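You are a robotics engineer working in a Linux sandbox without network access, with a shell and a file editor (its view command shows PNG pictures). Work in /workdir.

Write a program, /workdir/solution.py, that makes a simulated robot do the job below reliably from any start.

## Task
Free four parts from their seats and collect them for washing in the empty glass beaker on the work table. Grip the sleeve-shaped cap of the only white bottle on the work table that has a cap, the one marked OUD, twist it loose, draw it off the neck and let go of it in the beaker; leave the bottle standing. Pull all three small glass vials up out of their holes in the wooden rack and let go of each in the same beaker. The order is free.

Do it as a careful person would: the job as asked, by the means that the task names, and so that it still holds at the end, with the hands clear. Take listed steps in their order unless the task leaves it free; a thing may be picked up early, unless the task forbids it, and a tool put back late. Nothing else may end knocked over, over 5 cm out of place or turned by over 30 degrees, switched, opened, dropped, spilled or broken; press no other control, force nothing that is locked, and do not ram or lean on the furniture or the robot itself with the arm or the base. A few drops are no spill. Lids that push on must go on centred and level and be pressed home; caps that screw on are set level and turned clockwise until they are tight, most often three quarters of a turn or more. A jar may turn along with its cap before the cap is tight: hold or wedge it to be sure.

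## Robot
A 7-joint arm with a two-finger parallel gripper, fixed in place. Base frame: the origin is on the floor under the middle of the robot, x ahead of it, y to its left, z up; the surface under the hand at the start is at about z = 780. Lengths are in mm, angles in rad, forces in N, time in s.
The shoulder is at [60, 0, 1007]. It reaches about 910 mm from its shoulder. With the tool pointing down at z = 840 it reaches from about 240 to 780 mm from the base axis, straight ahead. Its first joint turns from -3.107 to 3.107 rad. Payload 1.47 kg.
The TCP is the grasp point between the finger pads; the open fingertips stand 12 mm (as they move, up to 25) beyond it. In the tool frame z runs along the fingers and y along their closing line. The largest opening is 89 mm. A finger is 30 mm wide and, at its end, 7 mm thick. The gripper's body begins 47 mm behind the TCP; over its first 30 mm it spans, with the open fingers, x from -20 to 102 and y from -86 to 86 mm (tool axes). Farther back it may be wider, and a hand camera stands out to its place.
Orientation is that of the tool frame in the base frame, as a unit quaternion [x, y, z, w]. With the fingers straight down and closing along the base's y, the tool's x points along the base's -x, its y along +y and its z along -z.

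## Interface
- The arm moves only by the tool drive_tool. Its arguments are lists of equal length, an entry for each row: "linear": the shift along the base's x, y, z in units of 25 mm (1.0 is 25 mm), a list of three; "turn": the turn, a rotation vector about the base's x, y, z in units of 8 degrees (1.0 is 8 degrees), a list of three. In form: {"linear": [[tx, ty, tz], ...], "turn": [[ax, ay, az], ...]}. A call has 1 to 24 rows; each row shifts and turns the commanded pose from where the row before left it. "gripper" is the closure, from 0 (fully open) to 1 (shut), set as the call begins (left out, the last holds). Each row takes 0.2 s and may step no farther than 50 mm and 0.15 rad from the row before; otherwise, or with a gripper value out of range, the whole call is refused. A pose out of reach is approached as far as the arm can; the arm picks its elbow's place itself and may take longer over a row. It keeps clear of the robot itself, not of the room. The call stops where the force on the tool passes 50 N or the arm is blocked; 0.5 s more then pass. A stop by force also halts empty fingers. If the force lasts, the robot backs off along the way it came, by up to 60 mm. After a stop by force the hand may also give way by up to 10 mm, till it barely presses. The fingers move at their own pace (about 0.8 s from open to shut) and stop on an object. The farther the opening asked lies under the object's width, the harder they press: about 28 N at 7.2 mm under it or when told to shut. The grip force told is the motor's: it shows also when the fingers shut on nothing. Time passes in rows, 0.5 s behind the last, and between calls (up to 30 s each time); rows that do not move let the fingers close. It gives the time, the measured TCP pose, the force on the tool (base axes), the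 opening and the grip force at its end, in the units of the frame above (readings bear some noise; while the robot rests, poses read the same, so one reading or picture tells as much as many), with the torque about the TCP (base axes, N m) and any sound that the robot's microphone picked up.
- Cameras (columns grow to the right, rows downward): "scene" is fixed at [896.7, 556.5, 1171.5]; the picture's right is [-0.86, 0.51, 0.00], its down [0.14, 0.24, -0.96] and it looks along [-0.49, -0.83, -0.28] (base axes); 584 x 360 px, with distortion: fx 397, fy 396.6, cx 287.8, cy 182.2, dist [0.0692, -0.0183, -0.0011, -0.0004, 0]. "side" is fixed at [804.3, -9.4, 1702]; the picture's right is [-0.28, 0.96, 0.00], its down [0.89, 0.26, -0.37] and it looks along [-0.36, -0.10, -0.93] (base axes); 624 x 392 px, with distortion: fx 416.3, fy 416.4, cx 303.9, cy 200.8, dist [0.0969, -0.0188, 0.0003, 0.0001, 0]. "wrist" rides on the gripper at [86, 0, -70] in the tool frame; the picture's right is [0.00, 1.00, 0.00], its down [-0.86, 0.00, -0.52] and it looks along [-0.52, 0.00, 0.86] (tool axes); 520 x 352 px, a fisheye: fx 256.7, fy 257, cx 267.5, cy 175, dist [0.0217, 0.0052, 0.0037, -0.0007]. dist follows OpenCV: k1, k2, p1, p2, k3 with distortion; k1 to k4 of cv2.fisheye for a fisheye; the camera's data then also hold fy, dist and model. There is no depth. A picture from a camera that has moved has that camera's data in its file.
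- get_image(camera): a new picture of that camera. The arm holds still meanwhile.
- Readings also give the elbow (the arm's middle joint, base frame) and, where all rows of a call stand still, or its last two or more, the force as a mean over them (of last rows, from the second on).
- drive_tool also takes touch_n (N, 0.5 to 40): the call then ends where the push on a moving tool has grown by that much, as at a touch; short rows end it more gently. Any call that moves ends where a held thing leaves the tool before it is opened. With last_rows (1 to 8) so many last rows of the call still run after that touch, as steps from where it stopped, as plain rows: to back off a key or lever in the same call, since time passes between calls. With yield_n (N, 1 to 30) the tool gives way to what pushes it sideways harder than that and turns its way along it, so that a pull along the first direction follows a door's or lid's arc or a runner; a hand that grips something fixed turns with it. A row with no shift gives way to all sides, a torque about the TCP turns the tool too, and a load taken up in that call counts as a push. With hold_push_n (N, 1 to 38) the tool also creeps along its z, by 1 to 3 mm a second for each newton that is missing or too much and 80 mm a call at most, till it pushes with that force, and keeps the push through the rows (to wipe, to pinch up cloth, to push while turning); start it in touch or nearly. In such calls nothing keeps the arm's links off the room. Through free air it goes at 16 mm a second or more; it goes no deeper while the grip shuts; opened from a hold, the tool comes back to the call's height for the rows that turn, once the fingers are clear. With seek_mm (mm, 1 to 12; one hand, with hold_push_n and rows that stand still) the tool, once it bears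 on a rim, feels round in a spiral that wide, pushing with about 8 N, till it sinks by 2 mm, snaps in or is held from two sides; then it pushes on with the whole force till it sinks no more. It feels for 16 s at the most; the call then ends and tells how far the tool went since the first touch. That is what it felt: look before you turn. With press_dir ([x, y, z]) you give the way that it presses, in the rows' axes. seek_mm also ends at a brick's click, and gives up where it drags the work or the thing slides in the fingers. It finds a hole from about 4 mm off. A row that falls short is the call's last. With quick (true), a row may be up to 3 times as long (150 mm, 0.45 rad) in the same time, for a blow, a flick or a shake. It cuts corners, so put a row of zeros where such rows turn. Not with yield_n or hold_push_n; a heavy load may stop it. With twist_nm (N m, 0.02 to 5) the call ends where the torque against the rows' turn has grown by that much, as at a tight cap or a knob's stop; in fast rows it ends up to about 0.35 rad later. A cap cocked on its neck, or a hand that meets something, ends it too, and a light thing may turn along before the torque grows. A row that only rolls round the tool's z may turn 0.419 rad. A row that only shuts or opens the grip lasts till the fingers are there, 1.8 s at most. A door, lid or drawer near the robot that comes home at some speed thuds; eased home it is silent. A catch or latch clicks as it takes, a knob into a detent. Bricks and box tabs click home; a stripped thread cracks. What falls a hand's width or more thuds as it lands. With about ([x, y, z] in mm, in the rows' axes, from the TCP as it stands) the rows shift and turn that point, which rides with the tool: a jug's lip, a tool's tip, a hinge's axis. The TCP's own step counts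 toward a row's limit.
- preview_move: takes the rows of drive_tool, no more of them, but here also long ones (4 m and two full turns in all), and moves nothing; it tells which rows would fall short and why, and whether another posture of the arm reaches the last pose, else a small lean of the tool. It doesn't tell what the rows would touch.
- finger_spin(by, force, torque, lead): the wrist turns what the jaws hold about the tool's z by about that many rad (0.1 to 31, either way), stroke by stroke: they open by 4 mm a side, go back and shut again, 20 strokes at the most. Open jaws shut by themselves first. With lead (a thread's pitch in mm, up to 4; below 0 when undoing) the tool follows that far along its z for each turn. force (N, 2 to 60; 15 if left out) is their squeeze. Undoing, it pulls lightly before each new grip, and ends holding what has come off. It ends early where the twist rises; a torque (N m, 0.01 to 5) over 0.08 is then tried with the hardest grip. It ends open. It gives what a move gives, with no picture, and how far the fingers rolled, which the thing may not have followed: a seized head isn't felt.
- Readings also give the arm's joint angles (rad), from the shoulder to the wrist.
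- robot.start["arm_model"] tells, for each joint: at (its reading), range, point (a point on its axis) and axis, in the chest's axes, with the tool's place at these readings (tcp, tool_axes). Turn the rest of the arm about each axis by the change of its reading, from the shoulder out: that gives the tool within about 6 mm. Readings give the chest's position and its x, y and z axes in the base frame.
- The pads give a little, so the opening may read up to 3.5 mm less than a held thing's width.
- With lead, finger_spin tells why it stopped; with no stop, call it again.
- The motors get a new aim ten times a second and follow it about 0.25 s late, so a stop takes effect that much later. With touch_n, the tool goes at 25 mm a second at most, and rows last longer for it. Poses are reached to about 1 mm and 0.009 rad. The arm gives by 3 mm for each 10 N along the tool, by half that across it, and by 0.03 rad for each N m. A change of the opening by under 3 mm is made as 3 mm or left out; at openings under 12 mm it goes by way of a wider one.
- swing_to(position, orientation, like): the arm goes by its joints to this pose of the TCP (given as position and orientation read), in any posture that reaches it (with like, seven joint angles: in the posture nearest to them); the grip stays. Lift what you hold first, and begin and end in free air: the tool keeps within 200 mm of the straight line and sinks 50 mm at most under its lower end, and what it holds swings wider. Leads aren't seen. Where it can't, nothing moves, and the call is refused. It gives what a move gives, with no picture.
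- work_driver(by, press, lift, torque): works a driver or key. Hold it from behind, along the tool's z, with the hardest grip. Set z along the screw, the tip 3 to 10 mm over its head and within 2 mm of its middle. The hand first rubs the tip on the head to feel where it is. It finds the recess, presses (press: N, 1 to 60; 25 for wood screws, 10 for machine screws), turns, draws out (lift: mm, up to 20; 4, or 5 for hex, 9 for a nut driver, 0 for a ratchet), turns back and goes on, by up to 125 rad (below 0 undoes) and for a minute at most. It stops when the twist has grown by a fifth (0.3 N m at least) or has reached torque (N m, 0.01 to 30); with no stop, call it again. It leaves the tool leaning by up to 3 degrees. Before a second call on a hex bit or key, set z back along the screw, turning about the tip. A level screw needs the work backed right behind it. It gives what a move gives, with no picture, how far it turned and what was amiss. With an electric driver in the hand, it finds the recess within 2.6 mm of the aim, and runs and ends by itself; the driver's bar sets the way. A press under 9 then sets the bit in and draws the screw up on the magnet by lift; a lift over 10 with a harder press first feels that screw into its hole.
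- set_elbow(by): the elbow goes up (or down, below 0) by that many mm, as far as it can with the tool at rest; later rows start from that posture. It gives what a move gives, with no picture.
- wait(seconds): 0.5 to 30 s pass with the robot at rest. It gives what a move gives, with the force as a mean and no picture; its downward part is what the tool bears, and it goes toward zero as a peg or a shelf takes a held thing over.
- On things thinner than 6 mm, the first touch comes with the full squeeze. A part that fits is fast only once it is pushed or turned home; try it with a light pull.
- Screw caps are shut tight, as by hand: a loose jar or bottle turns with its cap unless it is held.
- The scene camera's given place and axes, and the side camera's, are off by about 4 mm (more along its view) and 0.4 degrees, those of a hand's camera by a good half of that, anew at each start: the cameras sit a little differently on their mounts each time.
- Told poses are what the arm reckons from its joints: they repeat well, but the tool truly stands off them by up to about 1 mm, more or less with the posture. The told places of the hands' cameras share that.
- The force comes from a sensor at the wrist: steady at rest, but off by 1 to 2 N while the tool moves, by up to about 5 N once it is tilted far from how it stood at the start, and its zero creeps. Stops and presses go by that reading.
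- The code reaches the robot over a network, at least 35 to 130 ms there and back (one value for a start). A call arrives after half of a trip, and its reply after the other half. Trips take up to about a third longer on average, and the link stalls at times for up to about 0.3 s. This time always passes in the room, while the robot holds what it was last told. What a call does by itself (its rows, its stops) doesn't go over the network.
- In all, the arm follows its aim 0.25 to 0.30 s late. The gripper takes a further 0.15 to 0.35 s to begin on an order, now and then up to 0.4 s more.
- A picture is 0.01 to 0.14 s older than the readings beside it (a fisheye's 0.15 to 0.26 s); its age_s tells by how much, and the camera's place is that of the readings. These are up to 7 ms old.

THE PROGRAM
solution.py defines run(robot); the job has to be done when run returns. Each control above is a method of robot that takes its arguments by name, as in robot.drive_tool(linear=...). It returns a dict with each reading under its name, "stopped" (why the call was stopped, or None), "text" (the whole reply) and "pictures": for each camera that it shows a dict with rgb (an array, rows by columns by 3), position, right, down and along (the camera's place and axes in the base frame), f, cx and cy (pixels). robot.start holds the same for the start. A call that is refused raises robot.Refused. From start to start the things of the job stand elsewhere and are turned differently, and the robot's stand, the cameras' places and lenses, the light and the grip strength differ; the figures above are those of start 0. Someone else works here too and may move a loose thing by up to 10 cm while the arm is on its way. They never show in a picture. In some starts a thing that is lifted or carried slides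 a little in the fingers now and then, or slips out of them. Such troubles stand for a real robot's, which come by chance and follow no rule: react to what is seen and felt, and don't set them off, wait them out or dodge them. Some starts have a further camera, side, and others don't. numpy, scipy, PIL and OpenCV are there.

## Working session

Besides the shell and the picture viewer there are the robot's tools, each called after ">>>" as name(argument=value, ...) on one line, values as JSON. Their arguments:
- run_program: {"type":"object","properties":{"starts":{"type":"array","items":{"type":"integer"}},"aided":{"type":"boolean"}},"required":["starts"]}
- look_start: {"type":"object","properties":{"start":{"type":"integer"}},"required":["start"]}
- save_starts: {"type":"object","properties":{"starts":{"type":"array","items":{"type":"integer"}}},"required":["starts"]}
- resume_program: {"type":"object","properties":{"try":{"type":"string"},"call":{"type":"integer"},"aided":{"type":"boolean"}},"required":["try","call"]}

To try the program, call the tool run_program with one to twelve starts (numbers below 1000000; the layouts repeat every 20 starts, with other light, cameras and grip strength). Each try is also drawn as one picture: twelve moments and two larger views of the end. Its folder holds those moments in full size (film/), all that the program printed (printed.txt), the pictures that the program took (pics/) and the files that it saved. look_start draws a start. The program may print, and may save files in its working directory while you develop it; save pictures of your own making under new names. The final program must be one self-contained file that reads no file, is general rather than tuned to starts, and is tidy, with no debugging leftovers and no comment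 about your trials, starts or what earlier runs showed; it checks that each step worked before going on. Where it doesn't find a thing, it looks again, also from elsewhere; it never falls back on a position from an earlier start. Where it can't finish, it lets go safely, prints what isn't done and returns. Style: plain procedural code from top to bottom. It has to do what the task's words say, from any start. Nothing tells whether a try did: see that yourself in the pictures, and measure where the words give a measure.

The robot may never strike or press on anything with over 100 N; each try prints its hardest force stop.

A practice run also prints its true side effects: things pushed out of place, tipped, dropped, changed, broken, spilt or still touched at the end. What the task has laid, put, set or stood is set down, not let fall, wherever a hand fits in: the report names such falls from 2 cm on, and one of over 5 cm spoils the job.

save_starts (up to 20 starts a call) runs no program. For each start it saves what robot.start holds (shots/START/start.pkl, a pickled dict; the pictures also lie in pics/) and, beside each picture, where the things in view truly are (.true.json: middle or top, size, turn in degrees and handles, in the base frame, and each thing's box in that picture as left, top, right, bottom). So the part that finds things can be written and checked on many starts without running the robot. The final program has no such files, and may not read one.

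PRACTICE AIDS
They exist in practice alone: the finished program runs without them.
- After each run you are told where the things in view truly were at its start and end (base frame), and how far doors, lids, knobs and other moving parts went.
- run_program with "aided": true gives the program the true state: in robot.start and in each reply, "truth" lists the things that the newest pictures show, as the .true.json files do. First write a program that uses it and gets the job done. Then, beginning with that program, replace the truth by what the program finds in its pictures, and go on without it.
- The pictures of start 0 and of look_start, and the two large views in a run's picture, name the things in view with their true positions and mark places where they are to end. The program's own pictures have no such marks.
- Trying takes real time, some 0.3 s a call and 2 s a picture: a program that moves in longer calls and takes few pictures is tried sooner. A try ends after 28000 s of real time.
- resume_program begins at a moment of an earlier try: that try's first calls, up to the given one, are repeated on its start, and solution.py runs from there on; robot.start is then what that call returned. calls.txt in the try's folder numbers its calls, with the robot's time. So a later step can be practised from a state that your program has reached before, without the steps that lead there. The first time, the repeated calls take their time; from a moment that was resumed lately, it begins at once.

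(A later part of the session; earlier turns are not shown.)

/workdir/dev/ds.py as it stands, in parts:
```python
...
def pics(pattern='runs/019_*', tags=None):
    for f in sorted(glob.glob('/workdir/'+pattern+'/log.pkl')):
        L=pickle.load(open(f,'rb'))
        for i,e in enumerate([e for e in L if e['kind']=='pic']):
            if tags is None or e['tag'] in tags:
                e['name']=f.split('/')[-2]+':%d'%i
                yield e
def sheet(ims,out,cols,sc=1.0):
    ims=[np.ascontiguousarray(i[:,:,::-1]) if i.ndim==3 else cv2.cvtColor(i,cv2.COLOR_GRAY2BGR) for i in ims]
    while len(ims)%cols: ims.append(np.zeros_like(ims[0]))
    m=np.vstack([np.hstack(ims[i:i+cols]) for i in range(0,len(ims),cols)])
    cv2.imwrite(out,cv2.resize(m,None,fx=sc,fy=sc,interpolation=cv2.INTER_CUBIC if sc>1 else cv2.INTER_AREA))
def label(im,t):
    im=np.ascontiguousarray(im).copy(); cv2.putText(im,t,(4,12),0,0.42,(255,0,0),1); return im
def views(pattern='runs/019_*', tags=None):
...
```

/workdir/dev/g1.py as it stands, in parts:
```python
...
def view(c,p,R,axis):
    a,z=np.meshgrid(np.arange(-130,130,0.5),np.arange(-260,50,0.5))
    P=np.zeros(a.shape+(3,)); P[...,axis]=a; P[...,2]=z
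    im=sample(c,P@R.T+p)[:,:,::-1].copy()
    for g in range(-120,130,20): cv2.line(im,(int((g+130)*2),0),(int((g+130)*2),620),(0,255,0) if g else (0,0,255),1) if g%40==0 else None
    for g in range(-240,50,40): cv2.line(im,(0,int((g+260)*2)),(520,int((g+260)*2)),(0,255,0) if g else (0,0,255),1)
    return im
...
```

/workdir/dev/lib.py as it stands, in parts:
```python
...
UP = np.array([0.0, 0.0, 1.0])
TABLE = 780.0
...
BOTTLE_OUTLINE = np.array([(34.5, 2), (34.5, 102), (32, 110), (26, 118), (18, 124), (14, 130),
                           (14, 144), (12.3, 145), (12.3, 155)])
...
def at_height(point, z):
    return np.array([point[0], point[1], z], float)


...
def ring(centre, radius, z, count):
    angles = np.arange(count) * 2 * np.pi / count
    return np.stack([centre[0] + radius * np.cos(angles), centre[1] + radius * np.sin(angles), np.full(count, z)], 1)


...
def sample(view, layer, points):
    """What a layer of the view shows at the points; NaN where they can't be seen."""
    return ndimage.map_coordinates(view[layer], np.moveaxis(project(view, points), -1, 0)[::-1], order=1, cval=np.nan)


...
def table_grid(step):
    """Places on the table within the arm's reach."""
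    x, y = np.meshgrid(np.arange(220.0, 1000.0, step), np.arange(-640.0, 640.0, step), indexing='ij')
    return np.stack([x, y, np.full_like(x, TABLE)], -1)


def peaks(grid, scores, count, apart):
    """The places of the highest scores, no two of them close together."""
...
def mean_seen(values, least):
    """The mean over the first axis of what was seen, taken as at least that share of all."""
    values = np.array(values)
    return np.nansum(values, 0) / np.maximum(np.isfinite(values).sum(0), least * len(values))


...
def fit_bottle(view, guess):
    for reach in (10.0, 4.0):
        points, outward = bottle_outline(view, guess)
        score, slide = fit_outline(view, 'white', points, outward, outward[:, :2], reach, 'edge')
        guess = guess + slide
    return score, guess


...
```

```bash
cd /workdir && cat dev/p2_trace.py dev/p3_aided_see.py dev/p4_job.py
```

```text
import pickle, sys
np.set_printoptions(precision=2, suppress=True, linewidth=170)
KNOWN = ('mean force','time_s','position','orientation','ft_force','wrist_torque','opening','finger_force','joint','elbow','chest','stops so far')
LOG = []
TRUTH = {}
def note(*a):
    with open('trace.txt', 'a') as f: print(*a, file=f)
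def upd(job, r):
    for t in r.get('truth') or []:
        if t['name'] in ('beaker', 'perfume stock bottle', 'bottle cap', 'vial rack'):
            c = np.array(t.get('centre', t.get('top')))
            old = TRUTH.get(t['name'])
            if old is not None and t['name'] != 'bottle cap' and np.linalg.norm(c - old['c']) > 8:
                print('!! MOVED', t['name'], old['c'], c, 'at', job['reading']['time_s'], job['reading']['position'])
                note('!! MOVED', t['name'], old['c'], c, 'at', job['reading']['time_s'], job['reading']['position'])
            TRUTH[t['name']] = dict(t, c=c)
    TRUTH['vials'] = [t for t in r.get('truth') or [] if t['name'] == 'glass vial']
def trace(job):
    r = job['reading']
    upd(job, r)
    names = [sys._getframe(i).f_code.co_name for i in (1, 2, 3)]
    LOG.append(dict(kind='move', by=names, aim=job['aim'], r={k: v for k, v in r.items() if k not in ('pictures',)}))
    extra = [l for l in r['text'].split('\n') if not l.startswith(KNOWN)]
    if extra or r['stopped']:
        note('  ##', names, r['time_s'], r['position'], r['opening'], extra or r['stopped'])
def log_picture(job, r, tag, cam='wrist'):
    upd(job, r)
    LOG.append(dict(kind='pic', tag=tag, pic=r['pictures'][cam], truth=r.get('truth'), known=dict(TRUTH), pose=measured_pose(job), opening=job['reading']['opening'], time=job['reading']['time_s']))
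def show(job, tare, tag):
    f = load(job, tare)[0]
    _, off, tw = footing(job, tare)
    b = TRUTH.get('perfume stock bottle', dict(yaw=0, tilt=0, c=np.zeros(3))); c = TRUTH.get('bottle cap', b)
    (print if VERBOSE else note)(tag, f.round(1), 'cop', (off[:2] / max(f[2], 5)).round(0), 'tw', round(tw), 'z', job['reading']['position'][2], 'o', job['reading']['opening'], 'h', round(np.degrees(heading_of(measured_pose(job)[1]))), 'cap', c['yaw'], c['c'][2], 'bot', b['yaw'], b['tilt'], (job['bottle'] - b['c'][:2]).round(1), (job['reading']['stopped'] or '')[:40])
VERBOSE = False


def picture(job, tag, cam='wrist'):
    follow(job, [], still=1)
    r = job['robot'].get_image(camera=cam)
    log_picture(job, r, tag, cam)
    return r


def see_bottle(job, tag):
    picture(job, tag)
    job['bottle'] = TRUTH['perfume stock bottle']['c'][:2].copy()
    return True


def see_beaker(job, tag):
    picture(job, tag)
    job['beaker'] = TRUTH['beaker']['c'][:2].copy()
    return True


def see_rack(job, tag):
    picture(job, tag)
    t = TRUTH['vial rack']
    job['rack'] = np.r_[t['c'][:2], np.radians(t['yaw'])]
    job['racked'] = sorted([np.array(v['centre'][:2]) for v in TRUTH['vials'] if abs(v['centre'][2] - 804) < 2 and np.linalg.norm(v['centre'][:2] - t['c'][:2]) < 70], key=lambda v: v[0])
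    return True


def survey(job):
    rise(job)
    for y in (0, -260, 260):
        move(job, np.array([400., y, 1150]), hand_axes(y / 2600, 0.8), 45)
        picture(job, 'survey')
    job['bottle'] = TRUTH['perfume stock bottle']['c'][:2].copy()
    job['beaker'] = TRUTH['beaker']['c'][:2].copy()
    if 'vial rack' not in TRUTH:
        move(job, np.array([560., 150, 1050]), hand_axes(0, 0.6), 45)
    see_rack(job, 'survey2')
    return True


# ---------------------------------------------------------------- the job

def deliver(job, width, lean, depth):
    """Carry the held thing into the beaker and let go of it there."""
    for _ in range(4):
        position, axes = plan_release(job, width + 6, lean, depth)
        entry = position - axes[:, 2] * (depth + 40)
        if not (travel(job, entry, axes) and abs(job['reading']['opening'] - width) < 4):
            return False
        see_beaker(job, 'beaker_hover')
        position, axes = plan_release(job, width + 6, lean, depth)
        entry = position - axes[:, 2] * (depth + 40)
        if not (travel(job, entry, axes) and move(job, entry, axes, 15)):
            return False
        before = job['beaker']
        see_beaker(job, 'beaker_near')
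        if np.linalg.norm(before - job['beaker']) < 5:
            break
    trim(job)
    if not move(job, position, axes, 5, touch_n=3):
        move(job, job['aim'][0] - 3 * axes[:, 2])
    see_beaker(job, 'beaker_in')
    note('release', job['reading']['position'], job['reading']['opening'], 'gap', round(job['gaps']))
    held = abs(job['reading']['opening'] - width) < 4
    set_opening(job, width + 6)
    move(job, entry, axes, 10)
    see_beaker(job, 'beaker_after')
    return held


def turn_cap(job, tare, angle, tight):
    """One stroke. Gives how far the cap turned on its neck."""
    press_and_turn(job, tare, np.linspace(4, 16, 4), np.zeros(4))
    press_and_turn(job, tare, [20, 22], [0, 0])
    turned = 0.0
    if tight:
        press_and_turn(job, tare, np.r_[28, 33, 37, np.full(11, 41), 34, 28, 22, 22],
                       np.r_[np.zeros(4), np.linspace(0.03, 0.8, 14)])
        turned = 0.8
    while turned < angle - 0.05:
        part = min(angle - turned, 0.8)
        press_and_turn(job, tare, np.full(8, 22), np.linspace(part / 8, part, 8))
        turned += part
    press_and_turn(job, tare, [15, 8, 3, -1], np.zeros(4))
    return turned


def collect_cap(job):
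    for d in (0.7, -0.7):
        lean = plan_strokes(job)[0]
        a = hand_axes(bearing(job, job['bottle']) + d, max(0.5, lean + 0.3))
        travel(job, at_height(job['bottle'], CAP_TOP) - a @ [0, 0, 110], a, gripper=0.0)
        see_bottle(job, 'bottle')
    for _ in range(4):
        lean, first, last = plan_strokes(job)
        position, axes = cap_grip(job['bottle'], CAP_LEDGE + 1, first, lean)
        travel(job, position, axes, gripper=0.0)
        move(job, position + 25 * UP, leaned_to_reach(job, position + 25 * UP, axes), 10)
        before = job['bottle']
        see_bottle(job, 'cap_near')
        if np.linalg.norm(before - job['bottle']) < 3:
            break
    move(job, position, axes, 5, touch_n=3, gripper=1 - 60 / 89)
    turned = 0.0
    while turned < 6.9:
        trim(job)
        see_bottle(job, 'cap_grip')
        move(job, *cap_grip(job['bottle'], CAP_LEDGE + 1 + THREAD_RISE * turned, first, lean), step=3, still=4)
        tare = wrench(job)
        note('grip', np.degrees([lean, first, last]), set_opening(job, 0))
        angle = turn_cap(job, tare, min(last - first, 7.0 - turned), turned == 0)
        turned += angle
        set_opening(job, 60)
        goal = first if turned < 6.9 else (first + last) / 2
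        headings = np.linspace(first + angle, goal, int(abs(first + angle - goal) / 0.12) + 2)
        job['aim'] = measured_pose(job)
        follow(job, [cap_grip(job['bottle'], CAP_LEDGE + 3, heading, lean) for heading in headings])
    lean = next(l for l in np.arange(0, 1.3, 0.03) if in_reach(job, *cap_grip(job['bottle'], CAP_LEDGE + 30, goal, l)))
    move(job, *cap_grip(job['bottle'], CAP_LEDGE + 4, goal, lean), step=5)
    trim(job)
    see_bottle(job, 'cap_grip')
    position, axes = cap_grip(job['bottle'], CAP_LEDGE + 4, goal, lean)
    move(job, position, axes, 3, still=4)
    tare = wrench(job)
    width = set_opening(job, 0)
    move(job, position + 6 * UP, axes, 2, still=4)
    print('lift', round(np.degrees(lean)), load(job, tare)[0], job['reading']['opening'])
    if load(job, tare)[0][2] < -1.5:
        print('!! NOT FREE'); move(job, position, axes, 2); set_opening(job, 50); rise(job); return
    ok = move(job, position + 25 * UP, axes, 4)
    see_bottle(job, 'cap_off')
    lean = min(lean, 0.44)
    if not (ok and deliver(job, width, lean, 37 - 16 * lean)):
        lost(job)


def lost(job):
    p = job['aim'][0]
    o = job['reading']['opening']
    job['reading'] = job['robot'].wait(seconds=2); trace(job)
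    for d in (0.0, 0.9, -0.9):
        a = hand_axes(bearing(job, p) + d, 0.45)
        travel(job, at_height(p, TRAVEL_HEIGHT) - 60 * at_height(a[:, 0], 0), a, gripper=0.0)
        picture(job, 'lost')
    print('!! LOST at', p, o, [(v['centre'], v['tilt']) for v in TRUTH['vials']], TRUTH['bottle cap']['c'], TRUTH['bottle cap']['tilt'])
    survey(job)
    picture(job, 'lost', 'scene')


def collect_vial(job):
    for _ in range(3):
        travel(job, at_height(job['rack'][:2] - [70, 0], TRAVEL_HEIGHT), hand_axes(0, 0.5), gripper=0.0)
        see_rack(job, 'rack')
        if not job['racked']:
            print('no vials'); return
        vial = job['racked'][0]
        position, axes = plan_vial_grip(job, vial, job['racked'][1:], job['rack'][2])
        note('vial', vial, 'heading', round(np.degrees(heading_of(axes))), 'lean', round(np.degrees(np.arcsin(axes[2, 0]))), np.array(job['gaps']))
        travel(job, position, axes, gripper=1 - 24 / 89)
        move(job, position + 35 * UP, axes, 20); trim(job)
        before = job['rack']
        see_rack(job, 'vial_near')
        if np.linalg.norm(before - job['rack']) < 2:
            break
    move(job, position, axes, 5, touch_n=3)
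    width = set_opening(job, 0)
    ok = move(job, position + 25 * UP, axes, 5)
    see_rack(job, 'vial_out')
    if not (ok and deliver(job, width, 0, 45)):
        lost(job)


def work(job):
    picture(job, 'first')
    unwind(job)
    survey(job)
    collect_cap(job)
    for _ in range(3):
        collect_vial(job)
    rise(job)
    a = hand_axes(bearing(job, job['beaker']), 0.5)
    travel(job, at_height(job['beaker'], TRAVEL_HEIGHT) - 45 * at_height(a[:, 0], 0), a, gripper=0.0)
    picture(job, 'end')
    print('END', [((np.array(v['centre']) - TRUTH['beaker']['c']).tolist(), v['tilt']) for v in TRUTH['vials']], TRUTH['bottle cap']['c'] - TRUTH['beaker']['c'], TRUTH['bottle cap']['tilt'])


def run(robot):
    job = dict(robot=robot, reading=robot.start)
    job['shoulder'] = np.array(robot.start['chest position']) + robot.start['arm_model']['point'][0]
    job['aim'] = measured_pose(job)
    upd(job, robot.start)
    LOG.append(dict(kind='start', start=robot.start))
    try:
        work(job)
    finally:
        pickle.dump(LOG, open('log.pkl', 'wb'))
```

```bash
cd /workdir && cat dev/p3_see.py dev/lib.sh dev/ds.py dev/t_glob.py dev/t_fit.py
```

```text
# ---------------------------------------------------------------- seeing

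def project(view, points):
    """The pixels (column, row) at which the wrist camera's fisheye shows the points."""
    local = (points - view['eye']) @ view['axes']
    off_axis = np.hypot(local[..., 0], local[..., 1]) + 1e-9
    angle = np.arctan2(off_axis, local[..., 2])
    stretch = angle * np.polyval(view['lens'], angle ** 2) / off_axis
    return view['middle'] + view['focal'] * local[..., :2] * stretch[..., None]


def sample(view, layer, points):
    """What a layer of the view shows at the points; NaN where they can't be seen."""
    return ndimage.map_coordinates(view[layer], np.moveaxis(project(view, points), -1, 0)[::-1], order=1, cval=np.nan)


def make_view(picture, pose, opening, mount):
    """A wrist picture as layers of log brightness and colour, with the hand blanked out."""
    position, axes = pose
    view = dict(eye=position + axes @ mount,
                axes=np.array([picture['right'], picture['down'], picture['along']]).T,
                lens=np.r_[picture['dist'][::-1], 1.0], middle=np.array([picture['cx'], picture['cy']]),
                focal=np.array([picture['f'], picture['fy']]))
    colour = np.log(picture['rgb'].astype(float) + 12)
    view['whole'] = picture['rgb'].mean(-1) / 255
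    rows, columns = np.indices(colour.shape[:2])
    hidden = (np.hypot(columns - picture['cx'], rows - picture['cy']) > 1.1 * picture['f']).astype(np.uint8)
    for box in hand_boxes(opening)[:6] + np.tile([-2.0, 2.0], 3):
        body = np.stack(np.meshgrid(*np.linspace(box[::2], box[1::2], 4).T), -1).reshape(-1, 3)
        for side in (-1, 1):
            pixels = project(view, position + body * [1, side, 1] @ axes.T)
            cv2.fillConvexPoly(hidden, cv2.convexHull(pixels.astype(np.int32)), 1)
    colour[hidden > 0] = np.nan
    red, green, blue = np.moveaxis(colour, -1, 0)
    view.update(light=(red + green + blue) / 3, white=(green + blue) / 2, yellow=green - blue)
    return view


def fit_outline(view, layer, points, normals, effects, reach, kind, width=0.0):
    """Slide an outline onto the picture. Gives the share of it that matches and the best slide.

    The effects tell how far each point goes along its normal for a unit of each slide. The kind is
    what lies on the outline: an 'edge', a 'rise' of the layer along the normal, or a 'dark' or a
    'bright' line.
    """
    pixel = np.linalg.norm(points.mean(0) - view['eye']) / view['focal'][0]
    step, blur = pixel / 3, 3 * np.hypot(1.0, width / pixel)
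    count = int(1.8 * reach / step + 3 * blur)
    profiles = sample(view, layer, points[:, None] + step * np.arange(-count, count + 1)[:, None] * normals[:, None])
    order = 1 if kind in ('edge', 'rise') else 2
    profiles = profiles - profiles[:, count, None]
    response = ndimage.gaussian_filter1d(profiles, blur, order=order, truncate=3.0) * blur ** order
    seen = np.isfinite(response[:, count])
    response = np.nan_to_num(np.abs(response) if kind == 'edge' else -response if kind == 'bright' else response)
    response = np.maximum(response, 0) / (np.abs(response).max(1, keepdims=True) + 0.012)
    slide, score = np.zeros(effects.shape[1]), 0.0
    grid = np.stack(np.meshgrid(*[np.linspace(-1, 1, 17)] * len(slide)), -1).reshape(-1, len(slide))
    for span in (reach, reach / 6):
        slides = slide + span * grid
        places = count + slides @ effects[seen].T / step
        values = ndimage.map_coordinates(response[seen], [np.indices(places.shape)[1], places], order=1)
        scores = values.sum(1) / max(seen.sum(), 0.6 * len(seen))
        slide, score = slides[scores.argmax()], scores.max()
    return score, slide


def fit_camera(view, pose, opening):
    """How far the camera sits from its told place, in the tool frame, from where the fingers show."""
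    position, axes = pose
    points, normals = [], []
    for side in (-1, 1):
        for first, last in (FINGER_EDGES + [0, opening / 2, finger_tip(opening)]) * [1, side, 1]:
            along = position + np.linspace(first, last, 10) @ axes.T
            across = side * np.cross(along[-1] - along[0], along - view['eye'])
            points.append(along)
            normals.append(across / np.linalg.norm(across, axis=1, keepdims=True))
    points, normals = np.concatenate(points), np.concatenate(normals)
    return fit_outline(view, 'whole', points, normals, -normals @ axes, 7.0, 'rise')


def table_grid(step):
    """Places on the table within the arm's reach."""
    x, y = np.meshgrid(np.arange(220.0, 1000.0, step), np.arange(-640.0, 640.0, step), indexing='ij')
    return np.stack([x, y, np.full_like(x, TABLE)], -1)


def peaks(grid, scores, count, apart):
    """The places of the highest scores, no two of them close together."""
    scores, found = np.nan_to_num(scores, nan=-9.0), []
    for _ in range(count):
        found.append(grid[np.unravel_index(scores.argmax(), scores.shape)])
        scores[np.linalg.norm(grid[..., :2] - found[-1][:2], axis=-1) < apart] = -9.0
    return found


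def mean_seen(values, least):
    """The mean over the first axis of what was seen, taken as at least that share of all."""
    values = np.array(values)
    return np.nansum(values, 0) / np.maximum(np.isfinite(values).sum(0), least * len(values))


def guess_beaker(view):
    """Places with a thin dark ring at the height of the beaker's rim."""
    grid = table_grid(1.5)
    plan = sample(view, 'light', grid + (BEAKER_RIM - TABLE) * UP)
    dips = []
    for outward in ring((0, 0), 1.0, 0.0, 32)[:, :2]:
        inner, rim, outer = [np.roll(plan, np.round(-outward * (BEAKER_RADIUS + off) / 1.5).astype(int), (0, 1))
                             for off in (-5, 0, 5)]
        dips.append(np.clip(np.minimum(inner, outer) - rim, 0, 0.12))
    return [place[:2] for place in peaks(grid, mean_seen(dips, 0.6), 3, 20)]


def fit_beaker(view, guess):
    outward = ring((0, 0), 1.0, 0.0, 60)
    rim = at_height(guess, BEAKER_RIM) + BEAKER_RADIUS * outward
    score, slide = fit_outline(view, 'light', rim, outward, outward[:, :2], 5.0, 'dark', 0.8)
    return score, guess + slide


def guess_bottle(view):
    """Places where something of the bottle's width is whiter than what lies to both its sides."""
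    grid = table_grid(5.0)
    sideways = np.cross(grid - view['eye'], UP)
    sideways /= np.linalg.norm(sideways, axis=-1, keepdims=True) + 1e-9
    toward = np.cross(sideways, UP)
    steps = []
    for height, radius, ways in ((8, 34.5, (sideways, -sideways, toward, toward)), (50, 34.5, (sideways, -sideways)),
                                 (98, 34.5, (sideways, -sideways)), (145, 13.0, (sideways, -sideways))):
        for way in ways:
            inside, outside = [sample(view, 'white', grid + height * UP + way * (radius + off)) for off in (-8, 8)]
            steps.append(np.clip(inside - outside, -0.1, 0.2))
    return [place[:2] for place in peaks(grid, mean_seen(steps, 0.8), 8, 14)]


def bottle_outline(view, centre):
    """Points on the bottle's silhouette and round the top of its cap, with their normals."""
    heights = np.union1d(np.arange(4.0, 155.0, 5.0), BOTTLE_OUTLINE[:, 1])
    radii = np.interp(heights, BOTTLE_OUTLINE[:, 1], BOTTLE_OUTLINE[:, 0])
    outward = ring((0, 0), 1.0, 0.0, 48)
    points = (at_height(centre, TABLE) + heights[:, None] * UP)[:, None] + radii[:, None, None] * outward
    scale = 1 / np.maximum(view['eye'][2] - TABLE - heights, 1.0)
    rays = (points - view['eye'])[..., :2] * scale[:, None, None]
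    middles = (centre - view['eye'][:2]) * scale[:, None]
    on_outline = (np.linalg.norm(rays[:, :, None] - middles, axis=-1) > (radii - 0.03) * scale).all(-1)
    on_outline[-1, ::3] = True
    return points[on_outline], np.broadcast_to(outward, points.shape)[on_outline]


def fit_bottle(view, guess):
    for reach in (10.0, 4.0):
        points, outward = bottle_outline(view, guess)
        score, slide = fit_outline(view, 'white', points, outward, outward[:, :2], reach, 'edge')
        guess = guess + slide
    return score, guess


def rack_axes(rack):
    return turn_matrix(rack[2] * UP)


def rack_holes(rack):
    return at_height(rack, TABLE + RACK_SIZE[2]) + RACK_HOLES[:, None] * rack_axes(rack)[:, 0]


def guess_rack(view):
    """Places and headings at which a bar of the rack's size is yellower than its surroundings."""
    grid = table_grid(4.0)
    plan = sample(view, 'yellow', grid + RACK_SIZE[2] * UP)
    wood = np.nan_to_num(np.clip((plan - np.nanmedian(view['yellow']) - 0.1) / 0.15, 0, 1))
    offsets = 4.0 * (np.moveaxis(np.indices((57, 57)), 0, -1) - 28)
    headings, scores = np.radians(np.arange(-90, 90, 5)), []
    for heading in headings:
        beyond = (np.abs(offsets @ turn_matrix(heading * UP)[:2, :2]) - RACK_SIZE[:2] / 2).max(-1)
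        inside, outside = beyond < 0, (beyond > 6) & (beyond < 22)
        scores.append(cv2.filter2D(wood, -1, inside / inside.sum() - outside / outside.sum()))
    grid[..., 2] = headings[np.argmax(scores, 0)]
    return peaks(grid, np.max(scores, 0), 2, 40)


def fit_rack(view, guess):
    """Fit the sides of the rack's six dark holes."""
    sides = np.repeat(ring((0, 0), 1.0, 0.0, 4), 3, 0)
    square = RACK_HOLE_WIDTH / 2 * sides + np.tile([-3.0, 0.0, 3.0], 4)[:, None] * np.cross(UP, sides)
    for reach in (9.0, 2.5):
        points = (rack_holes(guess)[:, None] + square @ rack_axes(guess).T).reshape(-1, 3)
        outward = np.tile(sides @ rack_axes(guess).T, (len(RACK_HOLES), 1))
        turning = np.cross(points - at_height(guess, 0), outward)[:, 2] / 100
        score, slide = fit_outline(view, 'light', points, outward, np.c_[outward[:, :2], turning], reach, 'rise')
        guess = guess + slide / [1, 1, 100]
    return score, guess


def fit_vial(view, guess):
    outward = ring((0, 0), 1.0, 0.0, 24)
    mouth = at_height(guess, VIAL_TOP) + VIAL_MOUTH * outward
    score, slide = fit_outline(view, 'white', mouth, outward, outward[:, :2], 2.5, 'bright', 0.4)
    return score, guess + slide
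cd /workdir; cat dev/p0_head.py dev/p1_motion.py dev/p3_see.py > dev/lib.py
import pickle,glob,numpy as np,cv2,sys
np.set_printoptions(precision=2,suppress=True,linewidth=180)
def pics(pattern='runs/019_*', tags=None):
    for f in sorted(glob.glob('/workdir/'+pattern+'/log.pkl')):
        L=pickle.load(open(f,'rb'))
        for i,e in enumerate([e for e in L if e['kind']=='pic']):
            if tags is None or e['tag'] in tags:
                e['name']=f.split('/')[-2]+':%d'%i
                yield e
def sheet(ims,out,cols,sc=1.0):
    ims=[np.ascontiguousarray(i[:,:,::-1]) if i.ndim==3 else cv2.cvtColor(i,cv2.COLOR_GRAY2BGR) for i in ims]
    while len(ims)%cols: ims.append(np.zeros_like(ims[0]))
    m=np.vstack([np.hstack(ims[i:i+cols]) for i in range(0,len(ims),cols)])
    cv2.imwrite(out,cv2.resize(m,None,fx=sc,fy=sc,interpolation=cv2.INTER_CUBIC if sc>1 else cv2.INTER_AREA))
def label(im,t):
    im=np.ascontiguousarray(im).copy(); cv2.putText(im,t,(4,12),0,0.42,(255,0,0),1); return im
def views(pattern='runs/019_*', tags=None):
    import itertools, lib
    for run,g in itertools.groupby(pics(pattern),lambda e:e['name'].split(':')[0]):
        g=list(g); R=[]
        for e in g:
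            if e['tag']=='survey' and len(R)<3:
                m=lib.CAMERA_MOUNT
                for _ in range(2):
                    s,d=lib.fit_camera(lib.make_view(e['pic'],e['pose'],e['opening'],m),e['pose'],e['opening']); m=m+d
                R.append(m)
        m=np.median(R,0)
        for e in g:
            if tags is None or e['tag'] in tags:
                e['mount']=m; e['run']=run
                yield e,lib.make_view(e['pic'],e['pose'],e['opening'],m)
import sys; sys.path.insert(0,'/workdir/dev')
from ds import *
from lib import *
import time
pat=sys.argv[1]; tags=sys.argv[2].split(',')
for e,v in views(pat,tags):
    out=[]
    for guess,fit,name in ((guess_beaker,fit_beaker,'beaker'),(guess_bottle,fit_bottle,'perfume stock bottle'),(guess_rack,fit_rack,'vial rack')):
        t0=time.process_time()
        t=e['known'][name]['c'][:2] if name in e['known'] else np.zeros(2)
        fits=[fit(v,g) for g in guess(v)]
        good=[(s,np.linalg.norm(p[:2]-t)) for s,p in fits if np.linalg.norm(p[:2]-t)<10]
        bad=[(s,np.linalg.norm(p[:2]-t)) for s,p in fits if np.linalg.norm(p[:2]-t)>=10]
        g=max(good,default=(0,0)); b=max(bad,default=(0,0))
        out.append('%s %.2f(%3.1f) bad %.2f(%4d)%s %.1fs'%(name[-6:],*g,*b,'*' if b[0]>g[0] else ' ',time.process_time()-t0))
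    print(e['name'].ljust(15),e['tag'][:8].ljust(8),' | '.join(out))
import sys; sys.path.insert(0,'/workdir/dev')
from ds import *
from lib import *
import collections,time
what=sys.argv[1]
tags,fit,name=dict(beaker=(['beaker_hover','beaker_near','beaker_in','beaker_after','end'],fit_beaker,'beaker'),
 bottle=(['bottle','cap_near','cap_grip'],fit_bottle,'perfume stock bottle'),rack=(['rack','vial_near','vial_out'],fit_rack,'vial rack'))[what]
R=collections.defaultdict(list)
for e,v in views(sys.argv[2] if len(sys.argv)>2 else 'runs/019_*',tags):
    t=e['known'][name]['c'][:2]
    if what=='rack': t=np.r_[t,np.radians(e['known'][name]['yaw'])]
    s,p=fit(v,t+[2,-2,0.02][:len(t)])
    h=heading_of(e['pose'][1]); err=(p-t)[:2]
    R[e['tag'],e['run']].append(np.r_[s,err,err@turn_matrix(h*UP)[:2,:2]])
for tag in tags:
    print(tag)
    for (t,r),x in R.items():
        if t==tag: x=np.array(x); print('  ',r.ljust(12),'score',x[:,0].min().round(2),'err',x[:,1:3].mean(0),'tool',x[:,3:].mean(0),'sd',x[:,1:3].std(0))
```

```bash
cd /workdir/dev && cat > t_sheet.py <<'E'
import sys; sys.path.insert(0,'/workdir/dev')
from ds import *
ims=[label(e['pic']['rgb'],e['name']+' '+e['tag']) for e in pics(sys.argv[1],sys.argv[2].split(',') if sys.argv[2]!='all' else None)]
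a,b=(int(x) for x in sys.argv[4].split(':')) if len(sys.argv)>4 else (0,999)
sheet(ims[a:b],'/workdir/dev/v.png',int(sys.argv[3]),float(sys.argv[5]) if len(sys.argv)>5 else 1.0)
print(len(ims))
E
python3 t_sheet.py 'runs/019_*' survey 3 0:12; cat t_joint.py
```

```text
30
import sys; sys.path.insert(0,'/workdir/dev')
from ds import *
from lib import *
from scipy.optimize import least_squares
obs=[]
for e,v in views('runs/019_*',['beaker_hover','beaker_near','beaker_after','end','rack','vial_near']):
    if e['tag'] in ('rack','vial_near'):
        k=e['known']['vial rack']; t=np.r_[k['c'][:2],np.radians(k['yaw'])]
        s,p=fit_rack(v,t)
        for h,ht in zip(rack_holes(p),rack_holes(t)):
            sides = np.repeat(ring((0, 0), 1.0, 0.0, 4), 3, 0)
            sq = RACK_HOLE_WIDTH / 2 * sides + np.tile([-3.0, 0.0, 3.0], 4)[:, None] * np.cross(UP, sides)
            s,d=fit_outline(v,'light',h+sq,sides,np.c_[sides[:,:2],np.ones(12)],2.0,'rise')
            if s>0.8: obs.append(dict(kind=1,e=e,eye=v['eye'],p=h+[d[0],d[1],0],r=RACK_HOLE_WIDTH/2+d[2],t=ht[:2],ax=v['axes']))
        continue
    c=e['known']['beaker']['c'][:2]
    o=ring((0,0),1,0,60)
    s,d=fit_outline(v,'light',at_height(c,BEAKER_RIM)+34*o,o,np.c_[o[:,:2],np.ones(60)*0.4],5.0,'dark',0.8)
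    obs.append(dict(kind=0,e=e,eye=v['eye'],p=at_height(c+d[:2],BEAKER_RIM),r=34+0.4*d[2],t=c,ax=v['axes']))
runs=sorted({o['e']['run'] for o in obs}); print(len(obs))
K=np.array([o['kind'] for o in obs]); I=np.array([runs.index(o['e']['run']) for o in obs])
eye=np.array([o['eye'] for o in obs]); P=np.array([o['p'] for o in obs]); Rr=np.array([o['r'] for o in obs]); T=np.array([o['t'] for o in obs]); A=np.array([o['e']['pose'][1] for o in obs])
def res(x,full=False):
    b=x[:3]; r=x[3:5][K]; z=x[5:7][K]; rot0=0*x[7:10]; per=x[10:].reshape(-1,9)
    ray=P-eye; w=np.einsum('nij,nj->ni',A,per[I,3:6]+rot0)*1e-3+per[I,6:]*1e-3
    lever=np.einsum('nij,j->ni',A,np.array([-80,0,80.]))
    e2=eye+A@b-np.cross(w,lever)+per[I,:3]; ray2=ray+np.cross(w,ray)
    k=(z-e2[:,2])/ray2[:,2]; p=e2+ray2*k[:,None]
    out=np.c_[p[:,:2]-T,(Rr*k-r)]
    if full: return out
    wt=np.where(K==0,1,0.4)[:,None]*np.array([1/0.4,1/0.4,1/0.1])
    return np.r_[(out*wt).ravel(),(per/[0.7,0.7,0.7,3,3,3,2,2,2]).ravel()]
x0=np.r_[0,0,0,34,6.5,874.5,800,0,0,0,np.zeros(9*len(runs))]
f=least_squares(res,x0,loss='soft_l1'); x=f.x
print('bias',x[:3],'r',x[3:5],'z',x[5:7],'rot0',x[7:10]); print(x[10:].reshape(-1,9))
o=res(x,True); print(o[K==0].std(0),o[K==1].std(0))
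x2=x.copy(); x2[10:]=0; o=res(x2,True); print(o[K==0].std(0),o[K==1].std(0))
```

View /workdir/dev/v.png

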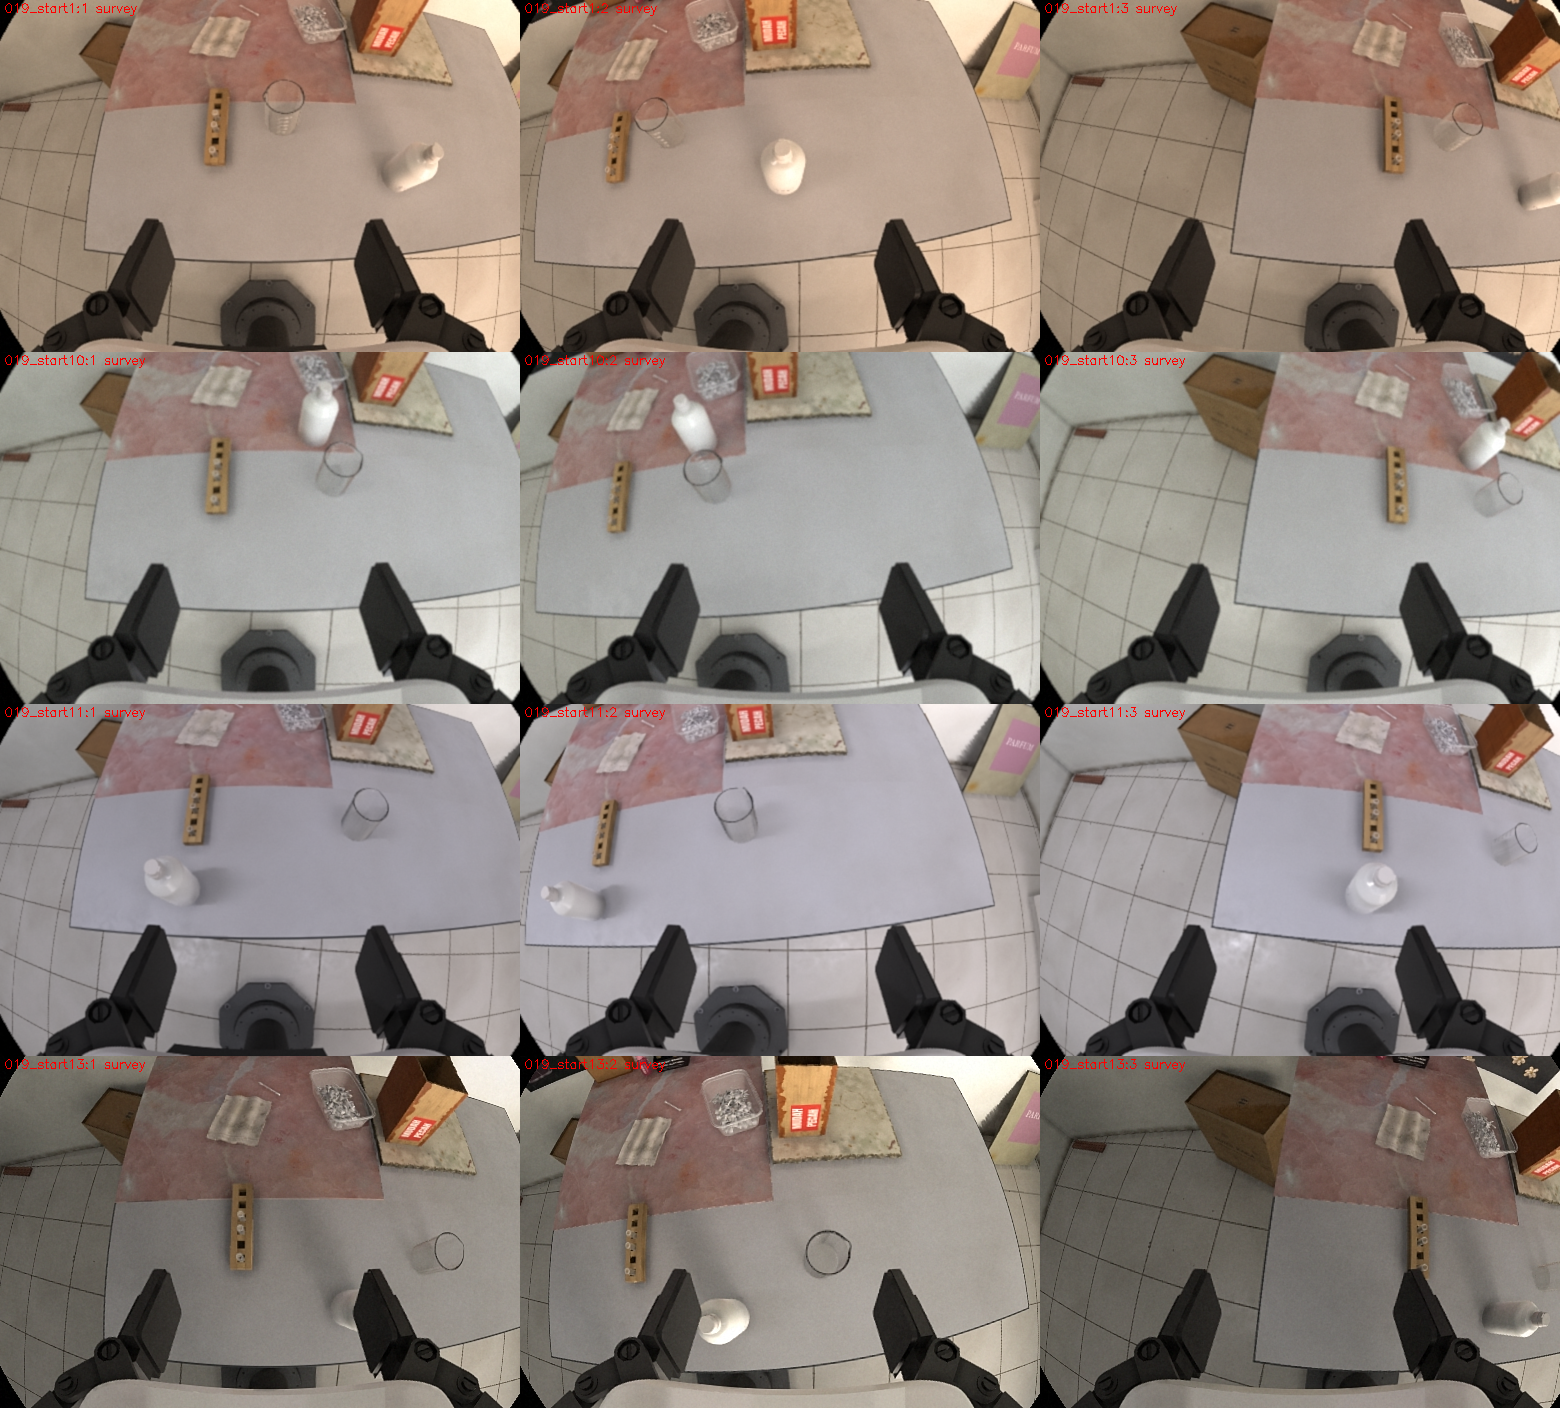

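```bash
cd /workdir/dev && ls ../runs | sed 's/_start.*//' | sort | uniq -c | tr '\n' ' '; python3 - <<'E'
import re
s=open('p3_see.py').read()
a=s.index('def guess_bottle(view):'); b=s.index('def bottle_outline')
s=s[:a]+'''def bottle_likeness(view, feet):
    """How much whiter than its surroundings a bottle's silhouette is, standing at each of the places."""
    radius, shoulder = BOTTLE_OUTLINE[1]
    sideways = np.cross(feet - view['eye'], UP)
    sideways /= np.linalg.norm(sideways, axis=-1, keepdims=True) + 1e-9
    probes = [(np.where((feet - view['eye']) @ way[:, None] + radius > 0, shoulder, 0.0), radius, way)
              for way in ring((0, 0), 1.0, 0.0, 12)]
    probes += [(height, size, side * sideways) for side in (-1, 1)
               for height, size in ((25, radius), (50, radius), (75, radius), (148, 13.0))]
    steps = []
    for height, size, way in probes:
        core, inside, outside = [sample(view, 'white', feet + height * UP + way * reach)
                                 for reach in (size / 3, size - 7, size + 7)]
        steps.append(np.clip(np.minimum(core, inside) - outside, -0.1, 0.15) / 0.15)
    return mean_seen(steps, 0.8)


def guess_bottle(view):
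    grid = table_grid(5.0)
    return [place[:2] for place in peaks(grid, bottle_likeness(view, grid), 5, 14)]


'''+s[b:]
open('p3_see.py','w').write(s)
E
sh lib.sh
cat > t_bot.py <<'E'
import sys; sys.path.insert(0,'/workdir/dev')
from ds import *
from lib import *
pat=sys.argv[1]; tags=sys.argv[2].split(',')
for e,v in views(pat,tags):
    if 'perfume stock bottle' not in e['known']: continue
    t=e['known']['perfume stock bottle']['c'][:2]
    R=[]
    for g in guess_bottle(v):
        s,p=fit_bottle(v,g); l=bottle_likeness(v,at_height(p,TABLE)[None])[0]
        R.append((s+0.5*l,s,l,np.linalg.norm(p-t)))
    g=max([r for r in R if r[3]<6],default=(0,0,0,0)); n=max([r for r in R if 6<=r[3]<40],default=(0,0,0,0)); b=max([r for r in R if r[3]>=40],default=(0,0,0,0))
    print(e['name'].ljust(15),e['tag'][:8].ljust(8),' | '.join('%.2f %.2f %5.2f (%5.1f)'%x for x in (g,n,b)),'*' if max(n,b)>g else '')
E
OMP_NUM_THREADS=1 python3 t_bot.py 'runs/019_*' survey,bottle
```

```text
      1 002       1 003       1 004       1 005       1 006       1 007       1 008       1 009       1 010       1 011       1 012       1 013       1 014       4 015       6 016       1 017       6 018      10 019 019_start1:1    survey   0.00 0.00  0.00 (  0.0) | 0.00 0.00  0.00 (  0.0) | 0.64 0.40  0.48 (307.4) *
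019_start1:2    survey   1.20 0.76  0.88 (  1.2) | 0.00 0.00  0.00 (  0.0) | 0.66 0.44  0.44 (415.1) 
019_start1:3    survey   0.00 0.00  0.00 (  0.0) | 0.00 0.00  0.00 (  0.0) | 0.84 0.58  0.52 (433.3) *
019_start1:5    bottle   1.01 0.69  0.64 (  0.6) | 0.49 0.23  0.53 ( 19.8) | 0.00 0.00  0.00 (  0.0) 
019_start1:6    bottle   0.85 0.70  0.31 (  0.6) | 0.00 0.00  0.00 (  0.0) | 0.56 0.34  0.44 (403.0) 
019_start10:1   survey   1.11 0.71  0.79 (  3.3) | 0.95 0.54  0.81 ( 20.3) | 0.00 0.00  0.00 (  0.0) 
019_start10:2   survey   1.20 0.83  0.74 (  2.8) | 1.05 0.65  0.81 (  6.4) | 0.00 0.00  0.00 (  0.0) 
019_start10:3   survey   1.13 0.82  0.62 (  3.9) | 0.00 0.00  0.00 (  0.0) | 0.91 0.61  0.61 (334.7) 
019_start10:5   bottle   1.30 0.81  0.97 (  1.0) | 0.00 0.00  0.00 (  0.0) | 0.72 0.40  0.63 (114.0) 
019_start10:6   bottle   1.25 0.83  0.84 (  0.5) | 0.00 0.00  0.00 (  0.0) | 0.62 0.38  0.48 (258.3) 
019_start11:1   survey   0.00 0.00  0.00 (  0.0) | 0.00 0.00  0.00 (  0.0) | 0.74 0.46  0.56 (246.5) *
019_start11:2   survey   0.00 0.00  0.00 (  0.0) | 0.00 0.00  0.00 (  0.0) | 0.72 0.51  0.41 (524.9) *
019_start11:3   survey   1.11 0.72  0.80 (  0.4) | 0.00 0.00  0.00 (  0.0) | 0.78 0.53  0.50 (664.8) 
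019_start11:5   bottle   0.00 0.00  0.00 (  0.0) | 0.00 0.00  0.00 (  0.0) | 0.48 0.31  0.32 (147.5) *
019_start11:6   bottle   0.89 0.61  0.56 (  1.6) | 0.57 0.33  0.48 ( 26.0) | 0.42 0.24  0.35 (146.4) 
019_start13:1   survey   0.00 0.00  0.00 (  0.0) | 0.00 0.00  0.00 (  0.0) | 0.67 0.48  0.40 (482.1) *
019_start13:2   survey   1.25 0.85  0.81 (  0.2) | 0.00 0.00  0.00 (  0.0) | 0.57 0.39  0.36 (445.2) 
019_start13:3   survey   0.00 0.00  0.00 (  0.0) | 0.00 0.00  0.00 (  0.0) | 0.80 0.61  0.37 (368.7) *
019_start13:5   bottle   0.96 0.66  0.59 (  0.1) | 0.51 0.26  0.50 ( 18.1) | 0.42 0.38  0.06 (150.2) 
019_start13:6   bottle   0.86 0.67  0.38 (  0.7) | 0.44 0.36  0.17 ( 27.9) | 0.43 0.27  0.32 (431.8) 
019_start2:1    survey   1.21 0.75  0.92 (  0.3) | 1.18 0.74  0.88 ( 14.4) | 0.00 0.00  0.00 (  0.0) 
019_start2:2    survey   1.29 0.84  0.92 (  3.3) | 1.06 0.66  0.79 (  9.9) | 0.00 0.00  0.00 (  0.0) 
019_start2:3    survey   0.95 0.70  0.50 (  2.0) | 0.00 0.00  0.00 (  0.0) | 0.72 0.48  0.48 ( 54.1) 
019_start2:5    bottle   1.23 0.79  0.88 (  0.5) | 0.61 0.30  0.62 ( 14.3) | 0.65 0.38  0.54 (258.3) 
019_start2:6    bottle   1.05 0.73  0.64 (  0.6) | 0.00 0.00  0.00 (  0.0) | 0.74 0.47  0.53 (347.7) 
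019_start3:1    survey   1.23 0.77  0.91 (  1.1) | 0.00 0.00  0.00 (  0.0) | 0.71 0.42  0.59 (392.7) 
019_start3:2    survey   1.19 0.82  0.75 (  2.9) | 0.97 0.48  0.98 ( 11.6) | 0.68 0.48  0.38 (440.1) 
019_start3:3    survey   0.00 0.00  0.00 (  0.0) | 0.00 0.00  0.00 (  0.0) | 0.80 0.53  0.53 (480.2) *
019_start3:5    bottle   0.81 0.65  0.32 (  0.2) | 0.53 0.25  0.56 ( 18.3) | 0.68 0.36  0.64 (392.4) 
019_start3:6    bottle   0.87 0.69  0.35 (  1.0) | 0.45 0.24  0.42 ( 21.7) | 0.40 0.30  0.21 (373.4) 
019_start4:1    survey   1.23 0.77  0.92 (  2.7) | 0.99 0.50  0.98 ( 10.7) | 0.68 0.47  0.41 (255.3) 
019_start4:2    survey   1.28 0.82  0.92 (  3.2) | 1.16 0.66  1.00 (  6.9) | 0.00 0.00  0.00 (  0.0) 
019_start4:3    survey   0.00 0.00  0.00 (  0.0) | 0.67 0.45  0.45 ( 15.3) | 0.91 0.63  0.57 (531.7) *
019_start4:5    bottle   0.99 0.69  0.60 (  1.3) | 0.43 0.23  0.40 ( 17.5) | 0.47 0.43  0.06 (342.1) 
019_start4:6    bottle   0.90 0.69  0.42 (  1.7) | 0.00 0.00  0.00 (  0.0) | 0.58 0.32  0.51 (152.5) 
019_start6:1    survey   1.01 0.74  0.55 (  6.0) | 1.01 0.57  0.87 ( 17.3) | 0.77 0.39  0.74 ( 44.9) 
019_start6:2    survey   1.15 0.83  0.64 (  4.9) | 1.15 0.78  0.73 (  6.9) | 0.64 0.45  0.38 (402.0) 
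019_start6:3    survey   0.00 0.00  0.00 (  0.0) | 1.09 0.82  0.54 (  7.1) | 0.74 0.50  0.48 ( 52.9) *
019_start6:5    bottle   1.27 0.81  0.92 (  1.9) | 0.00 0.00  0.00 (  0.0) | 0.56 0.36  0.41 (460.4) 
019_start6:6    bottle   1.16 0.72  0.87 (  2.5) | 0.00 0.00  0.00 (  0.0) | 0.67 0.57  0.20 (281.8) 
019_start7:1    survey   1.13 0.77  0.72 (  1.8) | 0.00 0.00  0.00 (  0.0) | 0.73 0.45  0.56 (571.7) 
019_start7:2    survey   0.00 0.00  0.00 (  0.0) | 0.00 0.00  0.00 (  0.0) | 0.67 0.40  0.52 (362.2) *
019_start7:3    survey   0.00 0.00  0.00 (  0.0) | 0.00 0.00  0.00 (  0.0) | 0.77 0.70  0.14 (482.5) *
019_start7:5    bottle   0.94 0.66  0.55 (  0.6) | 0.46 0.24  0.45 ( 17.4) | 0.52 0.47  0.11 (367.9) 
019_start7:6    bottle   0.79 0.66  0.27 (  0.5) | 0.28 0.24  0.09 ( 17.1) | 0.43 0.26  0.33 (259.9) 
019_start9:1    survey   0.00 0.00  0.00 (  0.0) | 0.00 0.00  0.00 (  0.0) | 0.58 0.38  0.39 (180.1) *
019_start9:2    survey   1.24 0.78  0.92 (  1.7) | 0.00 0.00  0.00 (  0.0) | 0.64 0.43  0.42 (146.4) 
019_start9:3    survey   0.00 0.00  0.00 (  0.0) | 0.00 0.00  0.00 (  0.0) | 0.59 0.38  0.42 (367.2) *
019_start9:5    bottle   0.97 0.67  0.59 (  1.1) | 0.60 0.34  0.53 ( 17.6) | 0.00 0.00  0.00 (  0.0) 
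019_start9:6    bottle   0.84 0.68  0.32 (  1.0) | 0.51 0.31  0.40 ( 21.9) | 0.52 0.35  0.32 (216.2) 
```

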